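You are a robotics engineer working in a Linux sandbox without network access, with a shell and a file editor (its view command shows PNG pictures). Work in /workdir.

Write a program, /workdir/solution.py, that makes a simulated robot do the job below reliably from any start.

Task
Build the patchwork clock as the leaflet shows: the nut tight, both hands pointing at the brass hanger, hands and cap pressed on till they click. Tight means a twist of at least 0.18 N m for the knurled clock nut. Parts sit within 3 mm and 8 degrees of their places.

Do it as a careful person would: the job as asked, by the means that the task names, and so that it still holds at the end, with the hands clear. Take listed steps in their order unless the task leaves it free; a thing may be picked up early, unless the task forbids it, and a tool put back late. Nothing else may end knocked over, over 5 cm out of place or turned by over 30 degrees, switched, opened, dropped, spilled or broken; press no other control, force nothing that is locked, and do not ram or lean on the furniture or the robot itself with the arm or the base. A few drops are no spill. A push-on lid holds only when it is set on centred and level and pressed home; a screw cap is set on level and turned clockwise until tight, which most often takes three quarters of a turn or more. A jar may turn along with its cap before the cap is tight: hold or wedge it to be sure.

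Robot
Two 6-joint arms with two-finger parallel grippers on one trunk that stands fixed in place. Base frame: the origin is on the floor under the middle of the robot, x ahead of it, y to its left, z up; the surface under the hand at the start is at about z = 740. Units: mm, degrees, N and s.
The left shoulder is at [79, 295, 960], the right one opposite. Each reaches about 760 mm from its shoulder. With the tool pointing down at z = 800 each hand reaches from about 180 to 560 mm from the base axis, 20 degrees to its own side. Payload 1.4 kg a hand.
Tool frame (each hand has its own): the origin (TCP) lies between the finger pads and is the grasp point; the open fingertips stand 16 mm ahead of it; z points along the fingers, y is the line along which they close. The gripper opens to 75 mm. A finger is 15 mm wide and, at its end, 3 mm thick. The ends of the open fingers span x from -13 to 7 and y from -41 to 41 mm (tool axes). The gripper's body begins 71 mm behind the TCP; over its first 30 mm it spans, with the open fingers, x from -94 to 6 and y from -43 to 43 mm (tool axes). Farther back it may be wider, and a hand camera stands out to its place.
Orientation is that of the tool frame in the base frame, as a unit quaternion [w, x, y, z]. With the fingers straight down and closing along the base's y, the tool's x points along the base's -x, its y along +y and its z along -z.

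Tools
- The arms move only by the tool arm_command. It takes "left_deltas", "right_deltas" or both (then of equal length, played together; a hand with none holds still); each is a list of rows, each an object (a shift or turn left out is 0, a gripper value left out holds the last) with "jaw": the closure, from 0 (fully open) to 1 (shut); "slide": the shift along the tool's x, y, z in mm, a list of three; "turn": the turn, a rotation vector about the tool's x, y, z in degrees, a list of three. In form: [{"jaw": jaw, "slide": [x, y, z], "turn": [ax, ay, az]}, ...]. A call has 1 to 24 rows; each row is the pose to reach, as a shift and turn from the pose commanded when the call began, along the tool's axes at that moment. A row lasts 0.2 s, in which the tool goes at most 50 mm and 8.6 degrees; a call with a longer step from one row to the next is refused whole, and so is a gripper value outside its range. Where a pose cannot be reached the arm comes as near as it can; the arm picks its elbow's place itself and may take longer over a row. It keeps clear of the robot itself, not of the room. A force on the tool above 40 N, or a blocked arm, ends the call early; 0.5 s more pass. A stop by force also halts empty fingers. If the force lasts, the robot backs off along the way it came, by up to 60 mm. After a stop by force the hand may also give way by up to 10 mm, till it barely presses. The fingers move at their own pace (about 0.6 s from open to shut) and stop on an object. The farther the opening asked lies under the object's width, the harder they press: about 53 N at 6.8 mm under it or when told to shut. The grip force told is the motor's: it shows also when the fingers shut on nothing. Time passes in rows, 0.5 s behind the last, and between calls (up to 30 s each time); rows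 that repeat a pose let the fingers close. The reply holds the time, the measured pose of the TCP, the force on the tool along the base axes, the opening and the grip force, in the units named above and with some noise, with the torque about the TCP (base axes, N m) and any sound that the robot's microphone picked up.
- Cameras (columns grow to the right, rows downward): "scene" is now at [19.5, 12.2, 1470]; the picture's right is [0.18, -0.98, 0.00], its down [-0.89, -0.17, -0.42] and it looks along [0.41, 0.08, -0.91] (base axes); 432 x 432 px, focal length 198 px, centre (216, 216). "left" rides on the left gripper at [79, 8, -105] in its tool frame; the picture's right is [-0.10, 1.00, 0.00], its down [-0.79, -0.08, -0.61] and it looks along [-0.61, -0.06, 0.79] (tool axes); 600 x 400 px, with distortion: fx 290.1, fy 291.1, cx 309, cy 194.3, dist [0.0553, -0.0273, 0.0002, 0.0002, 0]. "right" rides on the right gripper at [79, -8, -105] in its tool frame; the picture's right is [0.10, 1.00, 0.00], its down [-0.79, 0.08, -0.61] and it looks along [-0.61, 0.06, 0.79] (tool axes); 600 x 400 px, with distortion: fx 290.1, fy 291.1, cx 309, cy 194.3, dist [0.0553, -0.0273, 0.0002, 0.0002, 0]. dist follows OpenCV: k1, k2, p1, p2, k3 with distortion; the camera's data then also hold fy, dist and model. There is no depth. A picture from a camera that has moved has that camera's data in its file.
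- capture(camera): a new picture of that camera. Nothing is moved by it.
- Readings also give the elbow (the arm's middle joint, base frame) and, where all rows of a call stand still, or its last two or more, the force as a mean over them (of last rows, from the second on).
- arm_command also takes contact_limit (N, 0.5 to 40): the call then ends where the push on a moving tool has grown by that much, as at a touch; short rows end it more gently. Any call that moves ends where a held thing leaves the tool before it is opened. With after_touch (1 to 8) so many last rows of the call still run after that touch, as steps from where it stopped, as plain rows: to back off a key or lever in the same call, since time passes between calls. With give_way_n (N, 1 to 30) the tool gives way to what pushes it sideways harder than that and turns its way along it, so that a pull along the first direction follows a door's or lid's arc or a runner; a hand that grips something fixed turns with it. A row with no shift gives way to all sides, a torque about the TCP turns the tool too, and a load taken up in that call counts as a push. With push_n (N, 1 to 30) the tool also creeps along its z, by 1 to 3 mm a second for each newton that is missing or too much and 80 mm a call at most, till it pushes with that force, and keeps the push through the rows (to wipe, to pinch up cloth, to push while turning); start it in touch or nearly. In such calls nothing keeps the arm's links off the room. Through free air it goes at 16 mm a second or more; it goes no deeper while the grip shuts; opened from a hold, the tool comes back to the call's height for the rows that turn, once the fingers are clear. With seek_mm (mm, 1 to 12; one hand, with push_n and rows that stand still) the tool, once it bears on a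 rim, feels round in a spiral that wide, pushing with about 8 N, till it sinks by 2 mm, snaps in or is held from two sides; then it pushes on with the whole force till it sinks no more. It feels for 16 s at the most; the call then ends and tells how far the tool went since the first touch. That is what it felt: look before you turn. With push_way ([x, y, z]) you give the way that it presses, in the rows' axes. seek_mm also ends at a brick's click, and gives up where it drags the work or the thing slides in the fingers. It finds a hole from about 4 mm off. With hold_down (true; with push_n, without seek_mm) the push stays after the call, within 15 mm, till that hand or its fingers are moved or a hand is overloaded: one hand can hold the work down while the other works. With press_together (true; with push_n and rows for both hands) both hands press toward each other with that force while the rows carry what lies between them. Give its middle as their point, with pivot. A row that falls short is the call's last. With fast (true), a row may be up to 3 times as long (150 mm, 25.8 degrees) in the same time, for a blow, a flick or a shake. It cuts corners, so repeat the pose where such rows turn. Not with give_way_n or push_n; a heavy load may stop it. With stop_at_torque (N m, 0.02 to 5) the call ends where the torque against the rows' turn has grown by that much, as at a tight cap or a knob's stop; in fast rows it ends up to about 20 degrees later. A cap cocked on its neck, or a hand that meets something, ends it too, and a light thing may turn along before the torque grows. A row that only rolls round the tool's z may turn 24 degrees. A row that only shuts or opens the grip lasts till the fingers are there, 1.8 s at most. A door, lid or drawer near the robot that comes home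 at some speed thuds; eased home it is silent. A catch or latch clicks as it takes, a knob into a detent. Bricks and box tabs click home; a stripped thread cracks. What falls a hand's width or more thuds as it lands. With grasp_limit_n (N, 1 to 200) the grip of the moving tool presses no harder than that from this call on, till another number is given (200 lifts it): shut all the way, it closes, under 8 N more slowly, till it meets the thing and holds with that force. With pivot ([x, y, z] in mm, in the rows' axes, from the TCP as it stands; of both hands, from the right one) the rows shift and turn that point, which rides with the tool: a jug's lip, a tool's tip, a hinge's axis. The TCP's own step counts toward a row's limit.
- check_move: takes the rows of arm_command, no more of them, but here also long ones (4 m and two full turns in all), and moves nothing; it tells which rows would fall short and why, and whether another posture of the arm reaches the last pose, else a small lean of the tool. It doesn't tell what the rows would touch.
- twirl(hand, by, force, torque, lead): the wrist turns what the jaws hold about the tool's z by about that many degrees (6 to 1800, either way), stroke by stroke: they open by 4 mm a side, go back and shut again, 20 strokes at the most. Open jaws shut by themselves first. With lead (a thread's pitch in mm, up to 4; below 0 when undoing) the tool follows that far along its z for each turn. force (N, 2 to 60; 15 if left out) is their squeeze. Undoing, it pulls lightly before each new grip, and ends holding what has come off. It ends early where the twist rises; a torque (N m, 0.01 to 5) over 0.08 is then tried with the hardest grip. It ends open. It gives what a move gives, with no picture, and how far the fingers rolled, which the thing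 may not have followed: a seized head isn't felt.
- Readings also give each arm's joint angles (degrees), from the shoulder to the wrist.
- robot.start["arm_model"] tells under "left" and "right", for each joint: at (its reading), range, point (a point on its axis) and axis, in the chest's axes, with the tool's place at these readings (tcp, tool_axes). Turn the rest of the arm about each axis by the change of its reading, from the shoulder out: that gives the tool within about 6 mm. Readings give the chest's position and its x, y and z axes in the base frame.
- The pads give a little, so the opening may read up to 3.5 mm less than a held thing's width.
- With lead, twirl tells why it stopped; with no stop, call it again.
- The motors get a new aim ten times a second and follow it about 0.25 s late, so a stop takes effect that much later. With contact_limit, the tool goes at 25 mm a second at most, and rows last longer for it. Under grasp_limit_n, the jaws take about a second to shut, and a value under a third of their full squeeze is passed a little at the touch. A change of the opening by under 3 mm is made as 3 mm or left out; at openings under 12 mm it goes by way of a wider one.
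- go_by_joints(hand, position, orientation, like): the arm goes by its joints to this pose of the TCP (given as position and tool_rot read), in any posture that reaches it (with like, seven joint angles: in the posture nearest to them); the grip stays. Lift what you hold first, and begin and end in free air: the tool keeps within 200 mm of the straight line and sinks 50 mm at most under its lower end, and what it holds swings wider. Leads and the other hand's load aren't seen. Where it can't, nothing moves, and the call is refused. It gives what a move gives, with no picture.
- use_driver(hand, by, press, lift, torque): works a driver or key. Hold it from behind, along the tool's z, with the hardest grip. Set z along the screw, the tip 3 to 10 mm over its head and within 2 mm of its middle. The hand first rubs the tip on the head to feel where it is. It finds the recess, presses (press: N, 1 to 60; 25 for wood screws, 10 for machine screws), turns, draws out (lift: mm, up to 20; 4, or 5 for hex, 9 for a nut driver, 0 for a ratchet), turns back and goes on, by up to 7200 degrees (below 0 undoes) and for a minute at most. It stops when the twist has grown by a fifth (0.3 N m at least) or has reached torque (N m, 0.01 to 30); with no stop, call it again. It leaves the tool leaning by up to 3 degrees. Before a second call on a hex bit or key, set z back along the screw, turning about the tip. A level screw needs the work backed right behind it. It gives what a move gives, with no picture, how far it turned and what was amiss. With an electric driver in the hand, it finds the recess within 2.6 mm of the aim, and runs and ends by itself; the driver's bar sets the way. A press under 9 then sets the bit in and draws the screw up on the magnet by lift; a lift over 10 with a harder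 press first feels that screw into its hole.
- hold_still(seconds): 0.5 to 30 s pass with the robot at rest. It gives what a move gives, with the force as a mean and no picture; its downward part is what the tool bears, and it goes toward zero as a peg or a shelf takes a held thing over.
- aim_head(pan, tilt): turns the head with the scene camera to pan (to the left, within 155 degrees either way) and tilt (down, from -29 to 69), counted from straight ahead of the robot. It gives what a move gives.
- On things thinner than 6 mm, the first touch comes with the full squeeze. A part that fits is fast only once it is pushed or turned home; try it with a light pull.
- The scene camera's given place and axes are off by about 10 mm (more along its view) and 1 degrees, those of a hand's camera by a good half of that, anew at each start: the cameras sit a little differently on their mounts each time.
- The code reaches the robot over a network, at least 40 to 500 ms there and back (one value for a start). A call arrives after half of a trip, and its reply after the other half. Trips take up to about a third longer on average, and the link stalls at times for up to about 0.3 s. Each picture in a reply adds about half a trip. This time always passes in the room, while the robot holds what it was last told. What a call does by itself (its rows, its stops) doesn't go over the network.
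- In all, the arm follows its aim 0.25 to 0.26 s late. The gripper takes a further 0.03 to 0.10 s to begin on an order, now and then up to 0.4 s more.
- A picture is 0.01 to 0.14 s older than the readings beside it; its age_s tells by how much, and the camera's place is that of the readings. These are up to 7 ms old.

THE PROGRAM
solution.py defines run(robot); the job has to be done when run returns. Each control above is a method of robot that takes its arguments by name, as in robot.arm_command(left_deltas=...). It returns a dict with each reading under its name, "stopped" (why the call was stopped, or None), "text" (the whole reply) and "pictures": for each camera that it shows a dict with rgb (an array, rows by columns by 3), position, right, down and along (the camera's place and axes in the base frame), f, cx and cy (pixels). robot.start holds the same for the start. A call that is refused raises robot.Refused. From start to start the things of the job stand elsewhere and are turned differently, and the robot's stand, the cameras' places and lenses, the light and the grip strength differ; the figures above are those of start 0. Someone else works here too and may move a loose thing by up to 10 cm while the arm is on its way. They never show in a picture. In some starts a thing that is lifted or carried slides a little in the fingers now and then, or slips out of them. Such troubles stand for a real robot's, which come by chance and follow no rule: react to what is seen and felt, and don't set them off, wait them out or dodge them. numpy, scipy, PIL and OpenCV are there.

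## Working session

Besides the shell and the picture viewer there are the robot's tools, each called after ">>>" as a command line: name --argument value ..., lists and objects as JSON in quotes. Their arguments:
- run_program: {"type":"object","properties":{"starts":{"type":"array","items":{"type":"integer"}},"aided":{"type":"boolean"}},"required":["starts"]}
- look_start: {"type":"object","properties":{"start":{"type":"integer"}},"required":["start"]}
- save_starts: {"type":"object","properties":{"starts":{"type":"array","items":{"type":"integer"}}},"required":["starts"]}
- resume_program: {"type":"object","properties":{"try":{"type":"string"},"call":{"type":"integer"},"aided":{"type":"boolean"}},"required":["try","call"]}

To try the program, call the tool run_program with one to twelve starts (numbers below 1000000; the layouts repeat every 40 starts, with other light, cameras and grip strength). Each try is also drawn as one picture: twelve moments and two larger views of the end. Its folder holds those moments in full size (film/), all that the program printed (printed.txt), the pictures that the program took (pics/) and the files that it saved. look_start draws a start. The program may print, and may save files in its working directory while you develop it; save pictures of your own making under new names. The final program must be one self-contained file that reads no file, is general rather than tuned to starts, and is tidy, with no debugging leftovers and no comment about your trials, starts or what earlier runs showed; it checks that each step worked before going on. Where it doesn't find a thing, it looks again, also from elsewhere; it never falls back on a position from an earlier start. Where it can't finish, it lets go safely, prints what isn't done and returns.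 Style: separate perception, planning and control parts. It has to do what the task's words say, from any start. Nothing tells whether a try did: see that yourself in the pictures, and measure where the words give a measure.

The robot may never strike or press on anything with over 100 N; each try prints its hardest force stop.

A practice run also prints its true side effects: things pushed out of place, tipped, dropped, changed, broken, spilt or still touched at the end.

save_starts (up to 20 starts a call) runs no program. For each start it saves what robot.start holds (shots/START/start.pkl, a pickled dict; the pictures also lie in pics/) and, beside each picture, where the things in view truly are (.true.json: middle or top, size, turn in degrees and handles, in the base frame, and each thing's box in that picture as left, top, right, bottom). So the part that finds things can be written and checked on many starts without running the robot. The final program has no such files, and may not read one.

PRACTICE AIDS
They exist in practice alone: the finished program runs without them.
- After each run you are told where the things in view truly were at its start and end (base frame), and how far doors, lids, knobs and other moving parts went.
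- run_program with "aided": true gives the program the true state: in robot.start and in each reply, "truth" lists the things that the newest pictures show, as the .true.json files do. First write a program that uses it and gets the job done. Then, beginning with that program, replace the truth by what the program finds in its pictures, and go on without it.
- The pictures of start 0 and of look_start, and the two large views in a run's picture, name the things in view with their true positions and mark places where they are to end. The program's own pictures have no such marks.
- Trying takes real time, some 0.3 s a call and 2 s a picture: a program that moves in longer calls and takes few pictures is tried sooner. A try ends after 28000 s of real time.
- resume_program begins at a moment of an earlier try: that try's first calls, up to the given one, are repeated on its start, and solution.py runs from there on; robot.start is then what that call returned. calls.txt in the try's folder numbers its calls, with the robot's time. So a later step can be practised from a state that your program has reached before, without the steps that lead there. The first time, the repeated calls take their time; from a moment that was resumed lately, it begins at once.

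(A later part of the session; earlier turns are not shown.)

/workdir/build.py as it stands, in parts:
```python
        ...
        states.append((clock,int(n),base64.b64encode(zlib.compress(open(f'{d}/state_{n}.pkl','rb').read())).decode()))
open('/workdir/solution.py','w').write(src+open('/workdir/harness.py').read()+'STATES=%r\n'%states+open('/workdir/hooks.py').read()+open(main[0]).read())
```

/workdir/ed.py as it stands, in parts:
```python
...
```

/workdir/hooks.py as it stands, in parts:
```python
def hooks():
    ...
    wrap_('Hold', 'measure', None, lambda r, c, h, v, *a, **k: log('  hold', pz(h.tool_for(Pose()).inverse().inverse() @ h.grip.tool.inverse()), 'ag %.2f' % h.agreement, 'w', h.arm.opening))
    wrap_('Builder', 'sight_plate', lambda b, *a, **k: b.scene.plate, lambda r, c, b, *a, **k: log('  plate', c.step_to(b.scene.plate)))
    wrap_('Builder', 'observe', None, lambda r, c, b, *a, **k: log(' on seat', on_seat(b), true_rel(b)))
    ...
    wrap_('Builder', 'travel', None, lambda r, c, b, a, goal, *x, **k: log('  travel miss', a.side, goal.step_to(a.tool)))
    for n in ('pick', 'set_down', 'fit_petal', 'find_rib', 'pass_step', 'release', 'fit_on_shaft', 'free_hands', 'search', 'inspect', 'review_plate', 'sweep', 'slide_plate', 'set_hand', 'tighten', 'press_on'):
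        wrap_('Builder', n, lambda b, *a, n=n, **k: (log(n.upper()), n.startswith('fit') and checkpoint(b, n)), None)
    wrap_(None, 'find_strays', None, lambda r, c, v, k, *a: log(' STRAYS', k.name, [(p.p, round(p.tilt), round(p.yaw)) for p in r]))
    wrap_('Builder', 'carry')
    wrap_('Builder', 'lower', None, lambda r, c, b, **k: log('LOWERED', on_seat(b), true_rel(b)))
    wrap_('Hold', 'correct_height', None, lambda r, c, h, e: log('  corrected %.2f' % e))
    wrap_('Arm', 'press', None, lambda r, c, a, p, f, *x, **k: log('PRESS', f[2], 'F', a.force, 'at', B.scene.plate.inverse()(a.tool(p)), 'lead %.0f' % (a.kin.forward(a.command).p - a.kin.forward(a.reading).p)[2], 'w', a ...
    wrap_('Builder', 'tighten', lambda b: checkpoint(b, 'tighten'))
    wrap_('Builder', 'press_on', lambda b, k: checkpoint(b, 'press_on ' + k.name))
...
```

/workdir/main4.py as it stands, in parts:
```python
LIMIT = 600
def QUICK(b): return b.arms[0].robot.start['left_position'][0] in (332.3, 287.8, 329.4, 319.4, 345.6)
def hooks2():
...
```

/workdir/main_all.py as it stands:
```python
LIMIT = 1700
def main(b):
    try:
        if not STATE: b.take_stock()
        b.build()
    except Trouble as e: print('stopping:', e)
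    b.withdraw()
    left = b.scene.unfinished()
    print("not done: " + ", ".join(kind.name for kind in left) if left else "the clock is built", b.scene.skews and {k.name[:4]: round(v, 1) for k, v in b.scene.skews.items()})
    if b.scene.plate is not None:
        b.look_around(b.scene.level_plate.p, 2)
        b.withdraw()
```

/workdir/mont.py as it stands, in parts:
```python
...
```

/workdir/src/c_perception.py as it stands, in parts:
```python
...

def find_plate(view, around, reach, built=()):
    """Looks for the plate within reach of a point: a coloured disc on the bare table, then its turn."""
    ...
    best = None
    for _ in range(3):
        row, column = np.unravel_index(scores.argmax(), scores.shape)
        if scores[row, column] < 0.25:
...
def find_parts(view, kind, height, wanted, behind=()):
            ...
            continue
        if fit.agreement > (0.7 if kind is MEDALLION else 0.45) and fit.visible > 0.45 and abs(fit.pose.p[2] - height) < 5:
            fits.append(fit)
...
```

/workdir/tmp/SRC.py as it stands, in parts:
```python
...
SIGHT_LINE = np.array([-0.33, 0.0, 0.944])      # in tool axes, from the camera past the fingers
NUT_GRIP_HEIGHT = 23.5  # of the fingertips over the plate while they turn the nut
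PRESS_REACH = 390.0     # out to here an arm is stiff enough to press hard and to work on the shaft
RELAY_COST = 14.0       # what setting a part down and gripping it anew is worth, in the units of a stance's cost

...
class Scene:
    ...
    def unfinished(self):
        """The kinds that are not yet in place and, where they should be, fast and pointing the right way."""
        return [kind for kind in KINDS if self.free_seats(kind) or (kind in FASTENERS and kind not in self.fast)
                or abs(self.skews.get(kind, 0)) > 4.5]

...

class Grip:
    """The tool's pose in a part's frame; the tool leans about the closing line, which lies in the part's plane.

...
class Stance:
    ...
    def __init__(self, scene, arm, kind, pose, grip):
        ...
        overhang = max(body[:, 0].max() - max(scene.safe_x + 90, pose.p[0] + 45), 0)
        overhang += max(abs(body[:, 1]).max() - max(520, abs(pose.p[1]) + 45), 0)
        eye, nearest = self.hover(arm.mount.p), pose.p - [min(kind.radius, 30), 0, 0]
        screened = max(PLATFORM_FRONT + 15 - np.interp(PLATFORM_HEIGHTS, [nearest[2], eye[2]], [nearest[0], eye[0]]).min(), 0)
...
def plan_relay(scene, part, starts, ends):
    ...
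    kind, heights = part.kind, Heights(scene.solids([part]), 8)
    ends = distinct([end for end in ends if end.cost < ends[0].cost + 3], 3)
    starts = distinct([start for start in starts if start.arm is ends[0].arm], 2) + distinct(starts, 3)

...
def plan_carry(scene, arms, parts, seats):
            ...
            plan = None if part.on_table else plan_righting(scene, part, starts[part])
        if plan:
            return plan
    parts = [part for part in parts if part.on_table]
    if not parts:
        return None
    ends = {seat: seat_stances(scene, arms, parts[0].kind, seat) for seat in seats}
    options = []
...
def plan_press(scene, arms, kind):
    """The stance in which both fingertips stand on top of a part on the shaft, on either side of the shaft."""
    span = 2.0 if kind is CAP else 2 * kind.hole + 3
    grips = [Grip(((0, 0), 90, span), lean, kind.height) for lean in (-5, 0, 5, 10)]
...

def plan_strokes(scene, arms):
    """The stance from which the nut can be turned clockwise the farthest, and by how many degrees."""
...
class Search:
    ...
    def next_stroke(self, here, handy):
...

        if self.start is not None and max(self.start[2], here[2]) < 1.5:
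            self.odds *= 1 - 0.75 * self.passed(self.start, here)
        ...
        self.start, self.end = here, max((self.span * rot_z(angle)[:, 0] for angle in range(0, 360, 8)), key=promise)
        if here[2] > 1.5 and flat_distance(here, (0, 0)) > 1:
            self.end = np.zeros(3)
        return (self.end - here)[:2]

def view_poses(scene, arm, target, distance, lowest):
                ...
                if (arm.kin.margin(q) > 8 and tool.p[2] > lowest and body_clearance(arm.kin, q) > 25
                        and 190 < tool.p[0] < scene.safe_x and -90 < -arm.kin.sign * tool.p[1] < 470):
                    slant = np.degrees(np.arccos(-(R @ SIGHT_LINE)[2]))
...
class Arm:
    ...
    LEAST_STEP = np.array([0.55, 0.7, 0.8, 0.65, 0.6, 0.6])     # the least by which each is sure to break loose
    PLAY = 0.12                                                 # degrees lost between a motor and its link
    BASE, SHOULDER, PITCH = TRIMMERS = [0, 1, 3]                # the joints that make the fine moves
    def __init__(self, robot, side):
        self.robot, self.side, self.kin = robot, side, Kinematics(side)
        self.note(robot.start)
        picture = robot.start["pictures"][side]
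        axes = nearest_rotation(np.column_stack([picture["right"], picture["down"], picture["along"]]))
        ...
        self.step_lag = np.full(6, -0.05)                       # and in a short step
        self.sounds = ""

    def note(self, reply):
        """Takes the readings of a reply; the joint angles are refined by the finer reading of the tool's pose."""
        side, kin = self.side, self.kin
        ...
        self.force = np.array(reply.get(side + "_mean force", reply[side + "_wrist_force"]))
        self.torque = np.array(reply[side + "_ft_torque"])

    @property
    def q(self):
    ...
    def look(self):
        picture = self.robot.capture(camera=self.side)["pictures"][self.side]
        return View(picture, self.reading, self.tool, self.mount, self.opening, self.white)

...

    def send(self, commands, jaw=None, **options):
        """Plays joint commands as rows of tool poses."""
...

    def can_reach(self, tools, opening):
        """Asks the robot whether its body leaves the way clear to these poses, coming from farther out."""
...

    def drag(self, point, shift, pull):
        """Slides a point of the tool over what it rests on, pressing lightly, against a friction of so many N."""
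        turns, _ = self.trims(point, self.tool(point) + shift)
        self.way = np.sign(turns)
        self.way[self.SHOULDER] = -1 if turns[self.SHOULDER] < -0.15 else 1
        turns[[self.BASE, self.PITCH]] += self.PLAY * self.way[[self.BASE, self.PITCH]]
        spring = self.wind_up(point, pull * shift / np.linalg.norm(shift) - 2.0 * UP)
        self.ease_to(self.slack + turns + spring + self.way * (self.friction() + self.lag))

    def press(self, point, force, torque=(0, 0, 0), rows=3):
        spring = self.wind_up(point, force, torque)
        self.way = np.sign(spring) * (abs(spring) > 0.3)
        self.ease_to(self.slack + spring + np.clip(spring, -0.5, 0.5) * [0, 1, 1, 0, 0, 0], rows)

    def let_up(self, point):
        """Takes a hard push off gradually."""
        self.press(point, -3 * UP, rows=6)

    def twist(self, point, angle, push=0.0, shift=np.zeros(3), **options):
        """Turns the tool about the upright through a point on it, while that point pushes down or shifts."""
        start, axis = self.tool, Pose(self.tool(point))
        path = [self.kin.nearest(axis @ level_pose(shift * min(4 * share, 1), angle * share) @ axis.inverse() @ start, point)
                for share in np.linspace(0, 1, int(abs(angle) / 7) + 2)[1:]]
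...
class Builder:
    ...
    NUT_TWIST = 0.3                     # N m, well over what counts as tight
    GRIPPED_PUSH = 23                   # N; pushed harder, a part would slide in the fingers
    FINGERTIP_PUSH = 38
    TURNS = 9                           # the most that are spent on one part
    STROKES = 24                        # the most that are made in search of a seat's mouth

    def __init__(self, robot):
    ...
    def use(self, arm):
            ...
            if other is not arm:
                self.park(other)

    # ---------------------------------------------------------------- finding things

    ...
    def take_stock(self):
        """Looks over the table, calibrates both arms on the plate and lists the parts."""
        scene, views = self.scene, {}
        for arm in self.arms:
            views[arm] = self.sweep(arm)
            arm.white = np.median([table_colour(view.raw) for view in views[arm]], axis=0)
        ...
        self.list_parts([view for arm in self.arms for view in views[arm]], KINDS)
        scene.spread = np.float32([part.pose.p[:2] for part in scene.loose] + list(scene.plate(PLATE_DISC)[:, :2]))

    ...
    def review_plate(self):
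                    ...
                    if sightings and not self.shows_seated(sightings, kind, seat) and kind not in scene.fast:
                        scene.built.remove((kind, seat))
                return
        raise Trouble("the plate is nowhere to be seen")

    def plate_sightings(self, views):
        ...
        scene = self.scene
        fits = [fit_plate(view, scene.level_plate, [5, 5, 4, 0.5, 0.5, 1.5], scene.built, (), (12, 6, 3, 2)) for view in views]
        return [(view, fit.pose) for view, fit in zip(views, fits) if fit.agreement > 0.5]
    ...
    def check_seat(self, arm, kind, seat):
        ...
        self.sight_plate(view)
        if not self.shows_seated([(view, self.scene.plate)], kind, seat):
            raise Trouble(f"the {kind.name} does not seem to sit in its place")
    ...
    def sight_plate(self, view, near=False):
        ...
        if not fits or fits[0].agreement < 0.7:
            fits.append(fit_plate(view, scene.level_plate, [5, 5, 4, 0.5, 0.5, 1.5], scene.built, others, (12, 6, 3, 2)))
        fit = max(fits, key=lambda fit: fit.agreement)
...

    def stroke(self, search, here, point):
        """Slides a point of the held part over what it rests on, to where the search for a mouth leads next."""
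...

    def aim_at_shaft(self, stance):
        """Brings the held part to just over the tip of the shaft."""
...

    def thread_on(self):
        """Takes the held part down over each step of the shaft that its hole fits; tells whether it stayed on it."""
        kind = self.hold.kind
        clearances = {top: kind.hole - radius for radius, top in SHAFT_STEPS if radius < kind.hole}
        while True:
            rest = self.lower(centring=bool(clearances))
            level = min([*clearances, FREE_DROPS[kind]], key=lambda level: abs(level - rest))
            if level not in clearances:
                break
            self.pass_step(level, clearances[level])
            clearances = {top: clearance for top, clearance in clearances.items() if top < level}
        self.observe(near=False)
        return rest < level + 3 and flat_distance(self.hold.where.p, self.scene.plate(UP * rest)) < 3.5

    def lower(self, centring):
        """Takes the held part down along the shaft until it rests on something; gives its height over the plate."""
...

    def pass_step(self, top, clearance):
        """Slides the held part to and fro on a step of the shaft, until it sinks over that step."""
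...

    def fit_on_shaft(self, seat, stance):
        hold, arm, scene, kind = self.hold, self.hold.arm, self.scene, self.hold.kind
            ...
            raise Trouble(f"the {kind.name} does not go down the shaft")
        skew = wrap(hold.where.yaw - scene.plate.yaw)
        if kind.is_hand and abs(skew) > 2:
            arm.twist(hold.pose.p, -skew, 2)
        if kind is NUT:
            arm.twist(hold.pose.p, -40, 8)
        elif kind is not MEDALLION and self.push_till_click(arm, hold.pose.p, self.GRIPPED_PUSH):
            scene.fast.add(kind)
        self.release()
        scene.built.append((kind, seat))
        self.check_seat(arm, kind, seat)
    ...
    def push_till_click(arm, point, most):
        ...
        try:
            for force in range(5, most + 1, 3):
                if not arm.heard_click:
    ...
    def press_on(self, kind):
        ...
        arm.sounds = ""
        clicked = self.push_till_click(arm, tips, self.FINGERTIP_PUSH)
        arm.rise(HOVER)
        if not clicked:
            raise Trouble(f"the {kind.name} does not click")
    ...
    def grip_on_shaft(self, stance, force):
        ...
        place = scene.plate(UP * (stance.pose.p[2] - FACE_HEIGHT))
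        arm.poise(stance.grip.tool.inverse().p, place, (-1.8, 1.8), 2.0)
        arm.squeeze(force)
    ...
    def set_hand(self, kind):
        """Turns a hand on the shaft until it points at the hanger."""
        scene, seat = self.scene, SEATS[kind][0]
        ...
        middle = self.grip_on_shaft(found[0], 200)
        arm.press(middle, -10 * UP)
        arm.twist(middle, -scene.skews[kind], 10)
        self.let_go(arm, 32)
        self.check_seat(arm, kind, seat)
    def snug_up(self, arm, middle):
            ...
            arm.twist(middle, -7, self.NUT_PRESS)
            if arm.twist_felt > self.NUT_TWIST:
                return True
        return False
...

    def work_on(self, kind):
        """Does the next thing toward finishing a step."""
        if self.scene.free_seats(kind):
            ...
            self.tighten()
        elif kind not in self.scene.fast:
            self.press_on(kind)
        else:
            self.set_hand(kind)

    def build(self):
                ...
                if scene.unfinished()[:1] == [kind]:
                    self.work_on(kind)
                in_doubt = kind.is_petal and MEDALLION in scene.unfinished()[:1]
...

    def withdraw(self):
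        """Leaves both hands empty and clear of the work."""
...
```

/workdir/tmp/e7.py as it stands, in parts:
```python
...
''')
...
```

```bash
cd /workdir; grep -h "TEXT" runs/036_start*/log.txt | sed -E 's/^\[[0-9]+ [0-9]+s\] +TEXT //; s/[0-9]+(\.[0-9]+)?/N/g' | cut -c1-260 | sort | uniq -c | sort -rn | head -40; grep -n "out of reach, appr\|left arm stopped" runs/036_start9/log.txt | cut -c1-260; grep -n "travel miss left" runs/036_start9/log.txt | tail -22 | cut -c1-120
```

```text
    415 arm_command None hardest press of base, trunk or arm so far: N N
     24 check_move None every row is in reach
     16 arm_command None the right forearm leant on something, up to N N | hardest press of base, trunk or arm so far: N N
     12 arm_command None heard: snap
     11 arm_command stopped in row N (left hand): the torque grew by the amount asked; the commanded pose is now the measured one stopped in row N (left hand): the torque grew by the amount asked; the commanded pose is now the measured one
     10 arm_command None the right forearm leant on something, up to N N
      6 arm_command None right hand out of reach, approached as far as the arm can: row N (row N: the arm would meet the robot's body; short by N mm and N degrees)
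      4 check_move None left hand would fall short: row N (row N: joint N at its end (N is at the shoulder); short by N mm and N degrees; another posture of the arm reaches the last pose)
      2 go_by_joints None hardest press of base, trunk or arm so far: N N
      2 arm_command stopped in row N (right hand): the arm was blocked (forearm on something outside); the commanded pose is now the measured one the right forearm leant on something, up to N N | hardest press of base, trunk or arm so far: N N | stopped in row N (righ
      2 arm_command None right hand out of reach, approached as far as the arm can: row N (row N: joint N at its end (N is at the shoulder); short by N mm and N degrees)
      1 go_by_joints None the right forearm leant on something, up to N N | hardest press of base, trunk or arm so far: N N
      1 check_move None right hand would fall short: row N (row N: the arm would meet the robot's body; short by N mm and N degrees; no clear posture reaches the last pose from here; it does with the tool turned by [-N, N, N] degrees about the base axes)
      1 check_move None left hand would fall short: row N (row N: the arm would meet the robot's body; short by N mm and N degrees; no clear posture reaches the last pose from here; it does with the tool turned by [-N, N, -N] degrees about the base axes)
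      1 arm_command stopped in row N (right hand): the torque grew by the amount asked; the commanded pose is now the measured one stopped in row N (right hand): the torque grew by the amount asked; the commanded pose is now the measured one
      1 arm_command stopped in row N (right hand): the held thing left the tool; the commanded pose is now the measured one stopped in row N (right hand): the held thing left the tool; the commanded pose is now the measured one
      1 arm_command stopped in row N (right hand): the arm was blocked; the commanded pose is now the measured one the right forearm leant on something, up to N N | hardest press of base, trunk or arm so far: N N | stopped in row N (right hand): the arm was blocked; t
      1 arm_command stopped in row N (left hand): the held thing left the tool; the commanded pose is now the measured one stopped in row N (left hand): the held thing left the tool; the commanded pose is now the measured one
      1 arm_command None left hand out of reach, approached as far as the arm can: row N (row N: the arm can't take that pose from this posture; short by N mm and N degrees) | hardest press of base, trunk or arm so far: N N
      1 arm_command None left hand out of reach, approached as far as the arm can: row N (row N: joint N at its end (N is at the shoulder); short by N mm and N degrees) | hardest press of base, trunk or arm so far: N N
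      1 arm_command None heard: snap | hardest press of base, trunk or arm so far: N N
1779:[973 1942s] TROUBLE in twist the left arm stopped: stopped in row 4 (left hand): the torque grew by the amount asked; the commanded pose is now the measured one
3074:[1367 2769s]   TEXT arm_command None left hand out of reach, approached as far as the arm can: row 2 (row 2: the arm can't take that pose from this posture; short by 8.0 mm and 1.0 degrees) | hardest press of base, trunk or arm so far: 44 N
3076:[1368 2771s]   TEXT arm_command None left hand out of reach, approached as far as the arm can: row 4 (row 4: joint 4 at its end (1 is at the shoulder); short by 16.0 mm and 3.0 degrees) | hardest press of base, trunk or arm so far: 44 N
3650:[1485 3049s]   travel miss left [ 1.14 -0.37 -0.41  0.98  0.4  -0.39]
3689:[1488 3061s]   travel miss left [ 9.53 -0.12  8.21  1.06 -0.14  0.13]
3753:[1498 3090s]   travel miss left [ 0.08  1.78 -2.16  0.85  0.52 -0.54]
3789:[1517 3129s]   travel miss left [ 3.55  0.9  -0.99  1.15  0.29 -0.24]
3791:[1519 3134s]   travel miss left [ 4.2  -3.38  3.44  1.25  1.07 -0.1 ]
3793:[1521 3139s]   travel miss left [ 2.98  0.22 -2.7   1.24  0.46 -0.27]
3832:[1524 3150s]   travel miss left [ 8.26 -2.58  9.03  1.21 -0.02  0.2 ]
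3992:[1534 3183s]   travel miss left [-0.45  0.7  -6.15  1.04  0.54 -0.1 ]
4029:[1554 3222s]   travel miss left [ 1.96 -0.35  2.79  0.83  0.14 -0.68]
4031:[1556 3227s]   travel miss left [ 2.88 -2.24 -1.39  0.98  0.48 -0.46]
4033:[1558 3233s]   travel miss left [ 7.62  0.4   4.47  1.34 -0.02  0.07]
4072:[1561 3243s]   travel miss left [ 7.74  0.37  8.61  1.27  0.07 -0.07]
4168:[1571 3273s]   travel miss left [-1.43  0.83 -4.46  0.88  0.44 -0.79]
4228:[1602 3335s]   travel miss left [ 3.62  3.4  -0.8   1.46  0.56  0.08]
4230:[1604 3340s]   travel miss left [ 2.75 -1.58  4.5   1.1   0.75  0.03]
4232:[1606 3345s]   travel miss left [ 2.74 -1.68 -2.13  1.13  0.52 -0.76]
4271:[1609 3356s]   travel miss left [ 8.39 -0.81  8.82  1.14 -0.36 -0.09]
4383:[1619 3388s]   travel miss left [-1.07  0.47 -5.    1.    0.43 -0.56]
4419:[1639 3430s]   travel miss left [ 7.83  1.25  9.22  1.38 -0.07 -0.22]
4422:[1641 3437s]   travel miss left [ 2.26 -2.82 -3.01  1.15  0.54 -0.81]
4424:[1643 3442s]   travel miss left [ 5.33 -3.35  6.18  1.2   0.55  0.07]
4428:[1646 3449s]   travel miss left [ 9.03  1.24 11.05  1.6  -0.21 -0.09]
```

```bash
cd /workdir; cat tfar2.py; python - <<'EOF'
from dev import *
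b=state('036_start15',235); sc=b.scene
print(sc.plate.p,[(p.kind.name,p.pose.p.round(),round(p.pose.yaw)) for p in sc.loose])
part=[p for p in sc.loose if p.kind.name.startswith('yellow')][0]
print(len(pick_stances(sc,b.arms,part)), len(pick_stances(sc,b.arms,part,[p for p in sc.loose])))
for s in pick_stances(sc,b.arms,part,[p for p in sc.loose]): print(s.arm.side,s.grip.lean,s.grip.span,s.q.round(),s.cost, s.tool.p)
r=replies('036_start15')[0]; print([(t['name'],t['centre'],t['yaw']+90) for t in r['truth']])
EOF
```

```text
from dev import *
b=state('034_start0',73)
for a in b.arms: a.kin.offsets=np.zeros(6)
s=15;T={}
for f in glob.glob(f'shots/{s}/**/*.true.json',recursive=True):
    J=json.load(open(f));J=J if isinstance(J,list) else J.get('things',J)
    for t in J: T[(t['name'],tuple(t['centre']))]=t
for t in T.values(): print(t['name'],t['centre'],t['yaw'],t['size'])
t=[t for t in T.values() if 'yellow' in t['name'] and t['centre'][0]>680][0]
pose=level_pose([*t['centre'][:2],740],t['yaw']+90)
k=PETALS[1]
for arm in b.arms:
  out=[]
  for g in FAR_GRIPS[k]:
    tool=pose@g.tool;q=arm.kin.inverse(tool)
    out.append((arm.kin.margin(q),arm.kin.margin(arm.kin.inverse(tool.raised(15))),q.round(),g.span,tool.R[2,2]))
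  out.sort(key=lambda o:-o[0])
  for o in out[:6]: print(arm.side,o)
print(json.dumps({k:v for k,v in pickle.load(open('shots/15/start.pkl','rb'))['arm_model']['right'].items()},default=str)[:1500])
print('---')
sc=Scene();P=[t for t in T.values() if 'plate' in t['name']][0];y=P['yaw']+90
sc.plate=level_pose([*(np.array(P['centre'][:2])-15*rot_z(y)[:2,0]),FACE_HEIGHT],y)
for t in T.values():
    k=[k for k in KINDS if k.name.split()[0] in t['name'].split()]
    if k:
        k=k[0];pose=level_pose([*t['centre'][:2],740],t['yaw']+90)
        if k.is_hand: pose=pose@Pose([-(k.radius-9)/2,0,0])
        sc.loose.append(Part(k,pose))
p=[p for p in sc.loose if p.kind is PETALS[1]][0]
H=Heights(sc.solids([p]),0);H0=Heights([],0)
for g in FAR_GRIPS[p.kind]+GRIPS[p.kind]:
    s=Stance(sc,b.arms[1],p.kind,p.pose,g)
    if s.cost<np.inf:
        fingers=np.vstack(finger_points(FINGER_CLOUD,g.opening))
        print(g.lean,g.span,round(s.cost,1),H.clearance(s.tool(fingers)),H.clearance(s.tool(BODY_CLOUD)),H0.clearance(s.tool(fingers)),H0.clearance(s.tool(BODY_CLOUD)))
sc.spread=np.float32([part.pose.p[:2] for part in sc.loose] + list(sc.plate(PLATE_DISC)[:, :2]));import time;t=time.time()
pl=plan_carry(sc,b.arms,[p for p in sc.loose if p.kind is PETALS[1]],sc.free_seats(PETALS[1]))
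print(pl.part.kind.name,pl.part.pose.p,pl.end.pose.p,time.time()-t)
[468.25 130.49 765.74] [('nut', array([359., 199., 740.]), 0), ('purple petal', array([359.,  -9., 740.]), -12), ('green petal', array([443., 293., 740.]), -33), ('purple petal', array([342.,  96., 740.]), 104), ('yellow petal', array([687., -24., 740.]), -157), ('pink petal', array([514., -73., 740.]), -17), ('minute hand', array([ 508., -253.,  740.]), 98), ('hour hand', array([382., -79., 740.]), -109), ('blue petal', array([555., 333., 740.]), -145), ('green petal', array([ 431., -273.,  740.]), 146), ('pink petal', array([683., 319., 740.]), -114), ('cap', array([ 739., -128.,  740.]), 0), ('medallion', array([336., 395., 740.]), 0), ('blue petal', array([ 469., -139.,  740.]), 96)]
2 1
right 45 36.3 [ 22.  80. -56.  22.  11. -11.] 21.327186210128264 [666.97 -33.6  757.2 ]
[('clock back plate', [545.0, 125.0, 777.0], 0.0), ('red fabric petal', [536.0, -337.0, 746.0], 134.0), ('green fabric petal', [444.0, -274.0, 746.0], 146.0), ('blue fabric petal', [564.0, 330.0, 746.0], 215.0), ('purple fabric petal', [355.0, 98.0, 746.0], 105.0), ('pink fabric petal', [524.0, -72.0, 746.0], -17.0), ('red fabric petal', [510.0, 504.0, 746.0], -52.0), ('yellow fabric petal', [695.0, -25.0, 746.0], 203.0), ('green fabric petal', [451.0, 291.0, 746.0], -33.0), ('blue fabric petal', [591.0, -147.0, 746.0], 31.0), ('purple fabric petal', [367.0, -8.0, 746.0], -12.0), ('pink fabric petal', [692.0, 317.0, 746.0], 245.0), ('centre medallion', [351.0, 392.0, 744.0], 176.0), ('knurled clock nut', [372.0, 201.0, 744.0], 88.0), ('short hour hand', [388.0, -98.0, 743.0], 250.0), ('long minute hand', [513.0, -220.0, 743.0], 97.0)]
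```

```bash
cd /workdir; sed -n 1775,1800p runs/036_start9/log.txt | cut -c1-200; python - <<'EOF'
from dev import *
R=replies('036_start9')
for n in range(972,980): print(n,R[n]['name'],{k:v for k,v in R[n]['kw'].items() if 'deltas' not in k},R[n]['left_joint angles'],R[n]['left_position'], R[n]['text'][-200:].replace('\n',' | ') if n==974 else '')
b=state('036_start15',235); sc=b.scene
part=[p for p in sc.loose if p.kind.name.startswith('yellow')][0]
starts=pick_stances(sc,b.arms,part)
for s in starts: print(s.arm.side,s.grip.lean,s.grip.span,s.q.round(),s.cost, s.tool.p)
seat=sc.free_seats(part.kind)[0]
ends=seat_stances(sc,b.arms,part.kind,seat); print(len(ends),[(e.arm.side,e.grip.lean,round(e.cost)) for e in ends[:5]])
print(plan_relay(sc,part,starts,ends)); sp=sc.free_spots(part); print(len(sp),[s[0][:2] for s in sp])
EOF
```

```text
[971 1939s]  squeeze 22.7
[971 1939s] GRIP [-0.06  0.02 23.5 ] yaw -17.1 [([364.0, 43.0, 777.0], -105.0, 0), ([349.0, 47.0, 788.0], -55.0, 0)]
[972 1940s] PRESS -14.0 F [ 2.19 -2.07 16.11] at [-1.13  1.46 22.2 ] lead -35 w 22.7
[973 1942s]   TEXT arm_command stopped in row 4 (left hand): the torque grew by the amount asked; the commanded pose is now the measured one stopped in row 4 (left hand): the torque grew by the amount
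[973 1942s] TROUBLE in twist the left arm stopped: stopped in row 4 (left hand): the torque grew by the amount asked; the commanded pose is now the measured one
[975 1944s] PRESS -14.0 F [ 0.04  0.69 14.06] at [-1.17  0.82 22.15] lead -35 w 22.4
[976 1946s] TWIST -7 14.0 J6 defl 2.83 T [-0.22 -0.46  0.53] F [-5.11  2.93 15.28] w 22.4 at [-1.59 -0.33 22.08]
[976 1946s] SNUG True 0.39
[980 1953s] CHECKPOINT 980 plan hour hand
[980 1953s] PLAN ('hour hand', 'right', 'lean', 5, 'exact', True, 'cramp 9', 'from', array([ 277.32, -394.54,  740.  ]), 'to', array([356.31,  35.06, 793.5 ]), 'seat', 'q', array([-23.,  21.,  48.,  1
[982 1960s]   travel miss left [-1.97  2.54  0.79  0.06  0.33 -0.21]
[983 1960s]   TEXT check_move None every row is in reach
[983 1960s]   can_reach True
[983 1960s] PICK
[984 1964s]   travel miss right [-2.98  3.12  0.08  0.25  0.12 -0.2 ]
[985 1964s]  sight [ 2.42 -2.01 -0.05  0.    0.    0.04]
[986 1966s]    line miss [ 2.27  1.48 -0.18  0.03 -0.35 -0.19] F [0.7  0.62 2.67]
[987 1966s]     fit hour hand ag 0.98 n 135 vis 0.85 [ 0.32 -0.07 -0.07] [-0.03 -0.16  0.13]
[988 1969s]    line miss [ 0.88  0.4  -0.15  0.01 -0.25 -0.48] F [0.49 1.05 2.75]
[989 1971s]    step J2+ want 0.65 got 0.29 (bias -0.04 lag 0.18) others 0.38
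[990 1973s]    step J1+ want -0.62 got -0.27 (bias -0.25 lag -0.05) J4- want -1.07 got -1.07 (bias 0.03 lag -0.07) others 0.04
[991 1975s]    step J1+ want -0.37 got -0.24 (bias -0.28 lag -0.08) others 0.05
[991 1975s]   poised in 3 [0.54 0.27] gap 4.3
[992 1977s]   sink left 2.78 None
[993 1977s]     fit hour hand ag 0.85 n 120 vis 0.84 [ 0.02 -1.52 -0.06] [ 0.   -0.13  0.14]
[994 1979s]  squeeze 16.1
972 arm_command {} [35.0, 37.8, 0.0, 95.8, 51.0, 93.2, 88.0] [350.8, 53.9, 801.5] 
973 arm_command {'stop_at_torque': 0.2} [35.0, 38.7, 0.0, 94.2, 51.1, 92.8, 78.8] [351.3, 53.0, 802.1] 
974 go_by_joints {'hand': 'left', 'position': [352.42653316010023, 52.651979774243934, 802.3987111100505], 'orientation': [0.003731191296786846, -0.37179468562628143, 0.9274267676840361, 0.04042747252428977], 'like': [35.02401189103455, 38.65439490175397, 0.0, 94.17107257992623, 50.824443714676825, 92.88887072608406, 78.80663633272941]} [35.1, 38.6, 0.0, 94.2, 51.1, 92.7, 79.6] [351.0, 52.3, 802.5] -5.5, 0.0, 120.8, 62.4, 89.1, -19.4] | right_elbow: [55.0, -298.0, 1223.0] | chest position: [0.0, -0.1, 959.9] | chest axes: [[1.0, 0.0, 0.0], [0.0, 1.0, 0.0], [0.0, 0.0, 1.0]] | head pan, tilt: [-7.3, 58.2]
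975 arm_command {} [35.1, 38.7, 0.0, 94.3, 51.2, 93.0, 79.6] [350.7, 53.5, 801.7] 
976 arm_command {} [35.3, 39.8, 0.0, 92.4, 52.4, 92.9, 75.1] [350.1, 52.6, 801.9] 
977 arm_command {} [35.3, 39.8, 0.0, 92.4, 52.3, 92.6, 75.0] [350.6, 51.7, 802.7] 
978 arm_command {} [35.3, 39.8, 0.0, 92.4, 52.4, 92.8, 75.1] [350.9, 52.2, 802.5] 
979 arm_command {} [35.2, 39.7, 0.0, 92.4, 52.3, 92.7, 75.1] [351.0, 52.2, 802.6] 
right 47 36.3 [ 20.  78. -51.  19.  18. -18.] 17.750575604839263 [664.73 -37.35 756.93]
right 47 36.3 [ 20.  80. -55.  21.  18. -18.] 21.323786278222975 [667.53 -34.5  756.93]
11 [('left', 20, 1), ('left', 20, 1), ('left', 15, 2), ('left', 25, 2), ('left', 15, 2)]
None
50 [array([350., 260.]), array([350., 280.]), array([350., 300.]), array([350., 320.]), array([370., 260.]), array([370., 280.]), array([370., 300.]), array([370., 320.]), array([410., 360.]), array([410., 380.]), array([410., 400.]), array([410., 420.]), array([410., 440.]), array([430., 380.]), array([430., 400.]), array([430., 420.]), array([430., 440.]), array([430., 460.]), array([450., 380.]), array([450., 400.]), array([450., 420.]), array([450., 440.]), array([450., 460.]), array([470., 360.]), array([470., 380.]), array([470., 400.]), array([470., 420.]), array([470., 440.]), array([470., 460.]), array([490., 380.]), array([490., 400.]), array([490., 420.]), array([490., 440.]), array([490., 460.]), array([510., 400.]), array([510., 420.]), array([510., 440.]), array([510., 460.]), array([530., 420.]), array([530., 440.]), array([530., 460.]), array([ 550., -140.]), array([550., 420.]), array([550., 440.]), array([ 570., -140.]), array([ 570., -120.]), array([570., -20.]), array([570.,   0.]), array([570., 260.]), array([570., 420.])]
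```

```bash
cd /workdir; cat > e2.py <<'EOF'
from ed import *
# ---------------- perception
sub(C,'abs(fit.pose.p[2] - height) < 5','abs(fit.pose.p[2] - height) < 8')
sub(C,'''def find_plate(view, around''','''def refit_plate(view, level, built, others=()):
    """Fits a plate that may have been nudged since it was last seen in this level pose."""
    fits = []
    for shift in ([0, 0, 0], [12, 0, 0], [-12, 0, 0], [0, 12, 0], [0, -12, 0]):
        fits.append(fit_plate(view, level.shifted(shift), [5, 5, 4, 0.5, 0.5, 1.5], built, others, (24, 12, 6, 3, 2)))
        if fits[-1].agreement > 0.6:
            break
    return max(fits, key=lambda fit: fit.agreement)


def find_plate(view, around''')
sub(F,'''fits = [fit_plate(view, scene.level_plate, [5, 5, 4, 0.5, 0.5, 1.5], scene.built, (), (12, 6, 3, 2)) for view in views]''','''fits = [refit_plate(view, scene.level_plate, scene.built) for view in views]''')
sub(F,'''fits.append(fit_plate(view, scene.level_plate, [5, 5, 4, 0.5, 0.5, 1.5], scene.built, others, (12, 6, 3, 2)))''','''fits.append(refit_plate(view, scene.level_plate, scene.built, others))''')

# ---------------- planning
sub(D,'NUT_GRIP_HEIGHT = 23.5','NUT_GRIP_HEIGHT = 22.3')
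sub(D,'''RELAY_COST = 14.0 ''','''HARDEST_PUSH = 38       # N, just short of the force at which the robot stops
RELAY_COST = 14.0 ''')
sub(D,'''        return [kind for kind in KINDS if self.free_seats(kind) or (kind in FASTENERS and kind not in self.fast)
                or abs(self.skews.get(kind, 0)) > 4.5]''','''        return [kind for kind in KINDS if self.free_seats(kind) or (kind in FASTENERS and kind not in self.fast)]''')
sub(D,'''"""The kinds that are not yet in place and, where they should be, fast and pointing the right way."""''','''"""The kinds that are not yet in place and, where they should be, fast."""''')
sub(D,'''class Grip:
''','''def wrist_sideways(kin, q):
    """How far to the side of the robot's middle the bulk of the wrist reaches."""
    return float(abs(kin.chain(q)[1][3:, 1]).max()) + 55


class Grip:
''')
sub(D,'''        overhang += max(abs(body[:, 1]).max() - max(520, abs(pose.p[1]) + 45), 0)
''','''        overhang += max(abs(body[:, 1]).max() - max(SAFE_Y, abs(pose.p[1]) + 45), 0)
        overhang += 2 * max(wrist_sideways(arm.kin, self.q) - max(SAFE_Y, abs(pose.p[1]) + 25), 0)
''')
sub(D,'''HARDEST_PUSH = 38 ''','''SAFE_Y = 520.0          # farther to the side than this, and than the parts, there may be a wall
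HARDEST_PUSH = 38 ''')
sub(D,'''                        and 190 < tool.p[0] < scene.safe_x and -90 < -arm.kin.sign * tool.p[1] < 470):''','''                        and 190 < tool.p[0] < scene.safe_x and -90 < -arm.kin.sign * tool.p[1] < SAFE_Y - 50
                        and wrist_sideways(arm.kin, q) < SAFE_Y + 20):''')
sub(D,'''    ends = distinct([end for end in ends if end.cost < ends[0].cost + 3], 3)
''','''    ends = distinct([end for end in ends if end.cost < ends[0].cost + 3], 3)
''')
sub(D,'''        if plan:
            return plan
    return None


def plan_shift''','''        if plan:
            return plan
    return next(filter(None, (plan_righting(scene, part, starts[part]) for part in parts)), None)


def plan_shift''')
between(D,'''    span = 2.0 if kind is CAP''','''def plan_strokes''','''    def cost(stance):
        command = stance.q + stance.arm.wind_up(FINGERTIP, -HARDEST_PUSH * UP, q=stance.q)
        return stance.cost + abs(stance.grip.lean) + 0.5 * max(10 - body_clearance(stance.arm.kin, command), 0)

    span = 2.0 if kind is CAP else 2 * kind.hole + 3
    grips = [Grip(((0, 0), 90, span), lean, kind.height) for lean in (-5, 0, 5, 10)]
    found = stances(scene, arms, kind, turns_of(NUT, scene.level_plate @ SEATS[kind][0]), grips,
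                    Heights([s for part in scene.loose for s in part.kind.at(part.pose)], 3), span)
    return min(found, key=cost, default=None)


''')
sub(D,'if self.start is not None and max(self.start[2], here[2]) < 1.5:','if self.start is not None:')
sub(D,'''        if here[2] > 1.5 and flat_distance(here, (0, 0)) > 1:
            self.end = np.zeros(3)
''','')

# ---------------- control
sub(E,'''        picture = self.robot.capture(camera=self.side)["pictures"][self.side]
        return View(picture, self.reading''','''        reply = self.robot.capture(camera=self.side)
        self.sounds += reply["text"]
        return View(reply["pictures"][self.side], self.reading''')
sub(E,'''        self.sounds = ""

    def note''','''
    def note''')
sub(E,'''        self.note(robot.start)
''','''        self.sounds = ""
        self.note(robot.start)
''')
sub(E,'''        self.torque = np.array(reply[side + "_ft_torque"])
''','''        self.torque = np.array(reply[side + "_ft_torque"])
        self.sounds += reply.get("text", "")
''')
between(E,'''    def send(self''','''    def can_reach''','''    def rows_through(self, commands):
        """The commands, with as many between them as keep each row within the robot's limits."""
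        kin, rows = self.kin, [self.command]
        for command in np.clip(commands, kin.low - [0, 0, 6, 1, 1, 1], kin.high + 1):
            for count in itertools.count(int((abs(command - rows[-1]) / [8, 8, 8, 6, 6, 8]).max()) + 1):
                between = np.linspace(rows[-1], command, count + 1)
                poses = [kin.forward(q) for q in between]
                steps = np.array([a.step_to(b) for a, b in zip(poses, poses[1:])]).reshape(-1, 2, 3)
                if (np.linalg.norm(steps, axis=2) < [43, 7.7]).all():
                    break
            rows += list(between[1:])
        return rows[1:]

    def send(self, commands, jaw=None, **options):
        """Plays joint commands as rows of tool poses."""
        while len(commands):
            commands, origin = self.rows_through(commands), self.kin.as_read(self.command).inverse()
            rows, commands = commands[:24], commands[24:]
            deltas = [self.row(origin @ self.kin.as_read(row)) for row in rows]
            if jaw is not None:
                deltas[0]["jaw"] = float(jaw)
            try:
                reply = self.robot.arm_command(**{self.side + "_deltas": deltas}, **options)
            except self.robot.Refused as refusal:
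                raise Trouble(f"a move of the {self.side} arm was refused: {refusal}")
            self.note(reply)
            self.command = rows[-1]
            if reply["stopped"]:
                self.command, self.way, self.in_step = self.slack, np.zeros(6), False
                raise Stopped(f"the {self.side} arm stopped: {reply['stopped']}")
            if "out of reach" in reply["text"]:
                self.get_in_step()
            if "leant on" in reply["text"]:
                raise Trouble(f"the {self.side} arm has touched something")

''')
between(E,'''    def drag(self''','''    def press(self''','''    def drag(self, point, shift, pull):
        """Slides a point of the tool over what it rests on, pressing lightly, against a friction of so many N."""
        turns, _ = self.trims(point, self.tool(point) + shift)
        self.way = np.sign(turns)
        self.way[self.SHOULDER] = -1 if turns[self.SHOULDER] < -0.15 else 1
        turns[[self.BASE, self.PITCH]] += self.PLAY * self.way[[self.BASE, self.PITCH]]
        resting = self.slack + self.wind_up(point, -2.0 * UP)
        eased = resting - self.friction() * np.eye(6)[self.SHOULDER]
        goal = (resting + turns + self.wind_up(point, pull * shift / np.linalg.norm(shift))
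                + self.way * (self.friction() + self.lag))
        self.send([eased] + list(np.linspace(eased, goal, 4)) + [goal] * 2)

    def wiggle(self, point, push):
        """Presses a point of the tool down and sways it round, so that what has caught in a mouth slides in."""
        self.way = np.eye(6)[self.SHOULDER]
        pressing = self.slack + self.wind_up(point, -push * UP) + self.way * self.friction()
        sways = np.array([self.wind_up(point, 2.0 * rot_z(angle)[:, 0]) for angle in range(0, 480, 60)])
        driven = [self.BASE, self.PITCH]
        sways[:, driven] *= 1 + self.FRICTION[driven] / abs(sways[:, driven]).max(0)
        self.send([(self.command + pressing) / 2, pressing, *(pressing + sways), pressing, pressing])

''')

# ---------------- task
sub(F,'''    GRIPPED_PUSH = 23                   # N; pushed harder, a part would slide in the fingers
    FINGERTIP_PUSH = 38
''','''    GRIPPED_PUSH = 28                   # N; about here a part slides in the fingers
    HAND_SKEW = 8.0                     # degrees by which a hand may miss the hanger
''')
sub(F,'''    STROKES = 24                        # the most that are made in search of a seat's mouth
''','''    LANDINGS = 4                        # how often a part is brought down on its seat before it is gripped anew
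''')
sub(F,'''                self.park(other)
''','''                self.park(other)
                other.in_step = False       # a stop of one arm resets the other's command too
''')
sub(F,'''        scene.spread = np.float32([part.pose.p[:2] for part in scene.loose] + list(scene.plate(PLATE_DISC)[:, :2]))''',
'''        scene.spread = np.float32([*under_hands, *(part.pose.p for part in scene.loose), *scene.plate(PLATE_DISC)])[:, :2].copy()''')
sub(F,'''        scene, views = self.scene, {}
        for arm in self.arms:
            views[arm] = self.sweep(arm)''','''        scene, views, under_hands = self.scene, {}, [arm.tool.p for arm in self.arms]
        for arm in self.arms:
            views[arm] = self.sweep(arm)''')
sub(F,'''                        scene.built.remove((kind, seat))
''','''                        scene.built.remove((kind, seat))
                        scene.skews.pop(kind, None)
''')
sub(F,'''        if not self.shows_seated([(view, self.scene.plate)], kind, seat):''','''        if not self.shows_seated([(view, self.scene.plate)], kind, seat) and kind not in self.scene.fast:''')
between(F,'''    def stroke(self''','''    def aim_at_shaft''','''    def feel_for(self, search, point, mouth, depth, strokes):
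        """Slides a point of the held part to and fro on a rim; tells whether it sank into the mouth beside it.

        mouth: where on the plate that seems to be; depth: how far the part can sink there.
        """
        hold, arm, scene = self.hold, self.hold.arm, self.scene
        push, corrections = (5.5, (0, 1.5)) if hold.kind.is_petal else (7.5, (-1, 1))

        def offset():
            return scene.plate.inverse()(hold.where(point)) - mouth

        search.start = None
        for count in range(strokes + 1):
            if count:
                handy = scene.plate.R.T @ np.cross(UP, hold.where(point) - arm.kin.base)
                shift = search.next_stroke(offset(), handy / np.linalg.norm(handy))
                arm.drag(hold.pose(point), scene.plate.R[:, :2] @ shift, search.pull)
            arm.wiggle(hold.pose(point), push)
            if offset()[2] + arm.YIELD * push < -0.7 * depth - 0.5:
                return True
            if hold.kind.is_petal:
                self.observe()
            else:
                self.sight_plate(arm.look(), near=True)
            if not -0.5 * depth < offset()[2] < 4:
                return offset()[2] < 0
            if not count:
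                hold.correct_height(np.clip(-offset()[2], *corrections))
        return False

    def fit_petal(self, seat, stance):
        """Lands the held petal a little to the side of its neighbours, and feels for its rib from there."""
        hold, arm, scene = self.hold, self.hold.arm, self.scene
        held_seat = scene.level_plate.inverse() @ stance.pose
        slot = np.array([-6.8 if held_seat.tilt > 1 else 3.7, 0, 0])
        depth = RIB_HEIGHT - held_seat(slot)[2]
        mouth, search = held_seat.raised(depth), Search(0.4, 2.0)
        neighbours = [other for _, other in scene.built if flat_distance(other.p, seat.p) < 30]
        aim = target = mouth.shifted(sum((seat.p - other.p) / 20 + 2.5 * seat.R[:, 0] for other in neighbours))
        self.travel(arm, hold.tool_for((scene.plate @ aim).raised(18)))
        for _ in range(self.LANDINGS):
            self.observe(near=False)
            arm.line(hold.tool_for(scene.plate @ aim.raised(2.5)), 4, free=False)
            arm.sink(hold.pose(slot), scene.plate(mouth(slot))[2] - 4)
            miss = scene.plate.inverse()(hold.where(slot)) - target(slot)
            if self.feel_for(search, slot, mouth(slot), depth, 5):
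                break
            aim = aim.shifted(-0.6 * miss * [1, 1, 0])
            arm.rise(14)
        else:
            raise Trouble(f"the {hold.kind.name} does not go onto its rib")
        self.release(6)
        scene.built.append((hold.kind, seat))
        self.check_seat(arm, hold.kind, seat)

''')
sub(E,'''    PLAY = 0.12  ''','''    YIELD = 0.2                                                 # mm for each N that the readings sink beyond the fingers
    PLAY = 0.12  ''')
between(F,'''    def thread_on''','''    def lower(self''','''    def thread_on(self):
        """Takes the held part down over each step of the shaft that its hole fits; tells whether it got to the end."""
        kind = self.hold.kind
        clearances = {top: kind.hole - radius for radius, top in SHAFT_STEPS if radius < kind.hole}
        for _ in range(len(clearances) + 2):
            rest = self.lower(centring=self.height_held() > min(clearances) - 1)
            level = min([*clearances, FREE_DROPS[kind]], key=lambda level: abs(level - rest))
            if level not in clearances:
                self.sight_plate(self.hold.arm.look())
                return self.height_held() < level + 3 and flat_distance(self.hold.where.p, self.scene.plate(UP * rest)) < 3.5
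            if not self.feel_for(Search(max(clearances[level], 0.35), 1.8), np.zeros(3), UP * level, 3.0, 10):
                break
        return False

''')
between(F,'''    def pass_step''','''    def fit_on_shaft''','')
sub(F,'''        for _ in range(3):
            self.aim_at_shaft(stance)''','''        for _ in range(self.LANDINGS):
            self.aim_at_shaft(stance)''')
sub(F,'''        skew = wrap(hold.where.yaw - scene.plate.yaw)
        if kind.is_hand and abs(skew) > 2:
            arm.twist(hold.pose.p, -skew, 2)
''','''        for _ in range(3 * kind.is_hand):
            skew = wrap(hold.where.yaw - scene.plate.yaw)
            if abs(skew) < 2 or arm.heard_click:
                break
            arm.twist(hold.pose.p, -skew, 2)
            self.sight_plate(arm.look(), near=True)
''')
sub(F,'for force in range(5, most + 1, 3):','for force in range(8, most + 1, 5):')
sub(F,'''        clicked = self.push_till_click(arm, tips, self.FINGERTIP_PUSH)
        arm.rise(HOVER)
''','''        clicked = self.push_till_click(arm, tips, HARDEST_PUSH)
        arm.rise(HOVER)
''')
sub(F,'''        scene.fast.add(kind)
        self.check_seat(arm, kind, SEATS[kind][0])''','''        scene.fast.add(kind)
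        arm.open(32)
        self.check_seat(arm, kind, SEATS[kind][0])''')
sub(F,'place, (-1.8, 1.8), 2.0)','place, (-1.2, 1.0), 2.0)')
sub(F,'''"""Turns a hand on the shaft until it points at the hanger."""''','''"""Turns a hand that sits loosely on the shaft until it points at the hanger."""''')
sub(F,'''        arm.press(middle, -10 * UP)
        arm.twist(middle, -scene.skews[kind], 10)
''','''        arm.twist(middle, -scene.skews[kind], 2)
''')
sub(F,'''            if arm.twist_felt > self.NUT_TWIST:
                return True''','''            if arm.twist_felt > self.NUT_TWIST:
                return arm.opening > 2 * NUT.radius - 4.5''')
sub(F,'''    def work_on(self, kind):
        """Does the next thing toward finishing a step."""''','''    def work_on(self, kind, turn):
        """Does the next thing toward finishing a step. A hand can't be turned once it has clicked home."""''')
sub(F,'''        elif kind not in self.scene.fast:
            self.press_on(kind)
        else:
            self.set_hand(kind)
''','''        elif abs(self.scene.skews.get(kind, 0)) > min(3.5 + 0.5 * turn, self.HAND_SKEW - 1):
            self.set_hand(kind)
        else:
            self.press_on(kind)
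''')
sub(F,'self.work_on(kind)','self.work_on(kind, turns[kind])')
sub(F,'''    left = builder.scene.unfinished()
    print("not done: " + ", ".join(kind.name for kind in left) if left else "the clock is built")''','''    print(builder.report())''')
sub(F,'''    def withdraw(self):''','''    def report(self):
        left = [f"fitting the {kind.name}" for kind in self.scene.unfinished()]
        left += [f"pointing the {kind.name}" for kind, skew in self.scene.skews.items() if abs(skew) > self.HAND_SKEW]
        return "not done: " + ", ".join(left) if left else "the clock is built"

    def withdraw(self):''')
sub('/workdir/hooks.py',"'find_rib', 'pass_step', ","'thread_on', ")
sub('/workdir/hooks.py',"    wrap_('Builder', 'carry')\n","""    wrap_('Builder', 'carry')
    wrap_('Builder', 'feel_for', lambda b, s, p, m, d, n: log('FEEL', b.hold.kind.name, 'mouth z %.1f depth %.1f' % (m[2], d)), lambda r, c, b, s, p, m, *x: log('FELT', r, b.scene.plate.inverse()(b.hold.where(p)) - m, true_rel(b)))
    wrap_('Arm', 'wiggle', lambda a, p, f: a.tool(p), lambda r, c, a, p, f: log('   wiggle moved', B.scene.plate.R.T @ (a.tool(p) - c), 'F', a.force))
    wrap_('Arm', 'get_in_step', None, lambda r, c, a: log('   in step', a.side))
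""")
sub('/workdir/hooks.py',"log('  plate', c.step_to(b.scene.plate)))","log('  plate', c.step_to(b.scene.plate), *((on_seat(b), true_rel(b)) if b.hold and not b.hold.kind.is_petal else ())))")
open('/workdir/main_all.py','w').write('''LIMIT = 1700
def main(b):
    try:
        if not STATE: b.take_stock()
        b.build()
    except Trouble as e: print('stopping:', e)
    b.withdraw()
    print(b.report()[:60], b.scene.skews and {k.name[:4]: round(v, 1) for k, v in b.scene.skews.items()})
    if b.scene.plate is not None:
        b.look_around(b.scene.level_plate.p, 2)
        b.withdraw()
''')
EOF
PYTHONPATH=. python e2.py && python - <<'EOF'
from dev import *
import time
b=state('036_start15',235); sc=b.scene
for a in b.arms: a.kin=Kinematics(a.side)
R=replies('036_start15')
print([R[0][s+'_position'] for s in ('left','right')], 'text' in R[0])
sc.spread=np.vstack([sc.spread,np.float32([R[0][s+'_position'][:2] for s in ('left','right')])])
for p in sc.loose: p.pose=p.pose.shifted([8,0,0])
part=[p for p in sc.loose if p.kind.name.startswith('yellow')]
t=time.time();pl=plan_carry(sc,b.arms,part,sc.free_seats(part[0].kind)); print(pl and (pl.part.kind.name,pl.end.pose.p,pl.end.pose.tilt),time.time()-t)
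a=b.arms[0]; a.note(R[225]); a.command=a.reading
class Rb:
    Refused=Exception
    def arm_command(s,**k):
        for r in k['left_deltas']: print(np.round(r['slide'],1),np.round(r['turn'],1))
        return R[225]
a.robot=Rb(); print(a.q); a.wiggle(np.array([0,0,20.]),5.5); print(); a.drag(np.array([0,0,20.]),np.array([2,0,0.]),1.5)
for s in ('left','right'):
    a=[a for a in b.arms if a.side==s][0]
    print([len(view_poses(sc,a,np.array([x,-a.kin.sign*y,740.]),max(340,x-200),860)) for x,y in [(x,420) for x in (220,350,490,660)]+[(x,465) for x in (265,395,535,705)]], len(view_poses(sc,a,np.array([400,-a.kin.sign*580,755.]),340,860)))
EOF
```

```text
[[310.2, 247.5, 966.9], [289.1, -424.9, 995.6]] True
('yellow petal', array([ 310., -140.,  740.]), 0.0) 0.25555896759033203
[-21.5   37.39   9.47  42.05 -18.5   94.12]
[ 3.1 -7.9  9.1] [ 1.8  0.2 -0.6]
[  6. -16.  18.] [ 3.6  0.3 -1.3]
[11.4  3.4 13.4] [-0.5  1.5  0.1]
[ 18.6 -13.8  13.7] [ 2.9  2.6 -1.9]
[ 12.8 -33.2  17.2] [ 7.   1.5 -3.3]
[  0.5 -35.5  21.1] [ 7.7 -0.7 -2.7]
[ -6.5 -18.5  22. ] [ 4.4 -1.9 -0.7]
[-1.4  1.1 17.8] [ 0.3 -0.8  0.8]
[11.4  3.4 13.4] [-0.5  1.5  0.1]
[ 18.6 -13.8  13.7] [ 2.9  2.6 -1.9]
[  6. -16.  18.] [ 3.6  0.3 -1.3]
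[  6. -16.  18.] [ 3.6  0.3 -1.3]

[ -7.8  15.5 -24.3] [-4.2 -0.   1.4]
[ -7.8  15.5 -24.3] [-4.2 -0.   1.4]
[ -3.7  18.4 -20.4] [-4.5  0.2  1.4]
[  0.3  21.1 -16.5] [-4.9  0.4  1.3]
[  4.4  23.8 -12.6] [-5.2  0.7  1.3]
[  4.4  23.8 -12.6] [-5.2  0.7  1.3]
[  4.4  23.8 -12.6] [-5.2  0.7  1.3]
[25, 52, 72, 56, 31, 64, 62, 41] 25
[17, 52, 70, 59, 31, 57, 68, 41] 35
```

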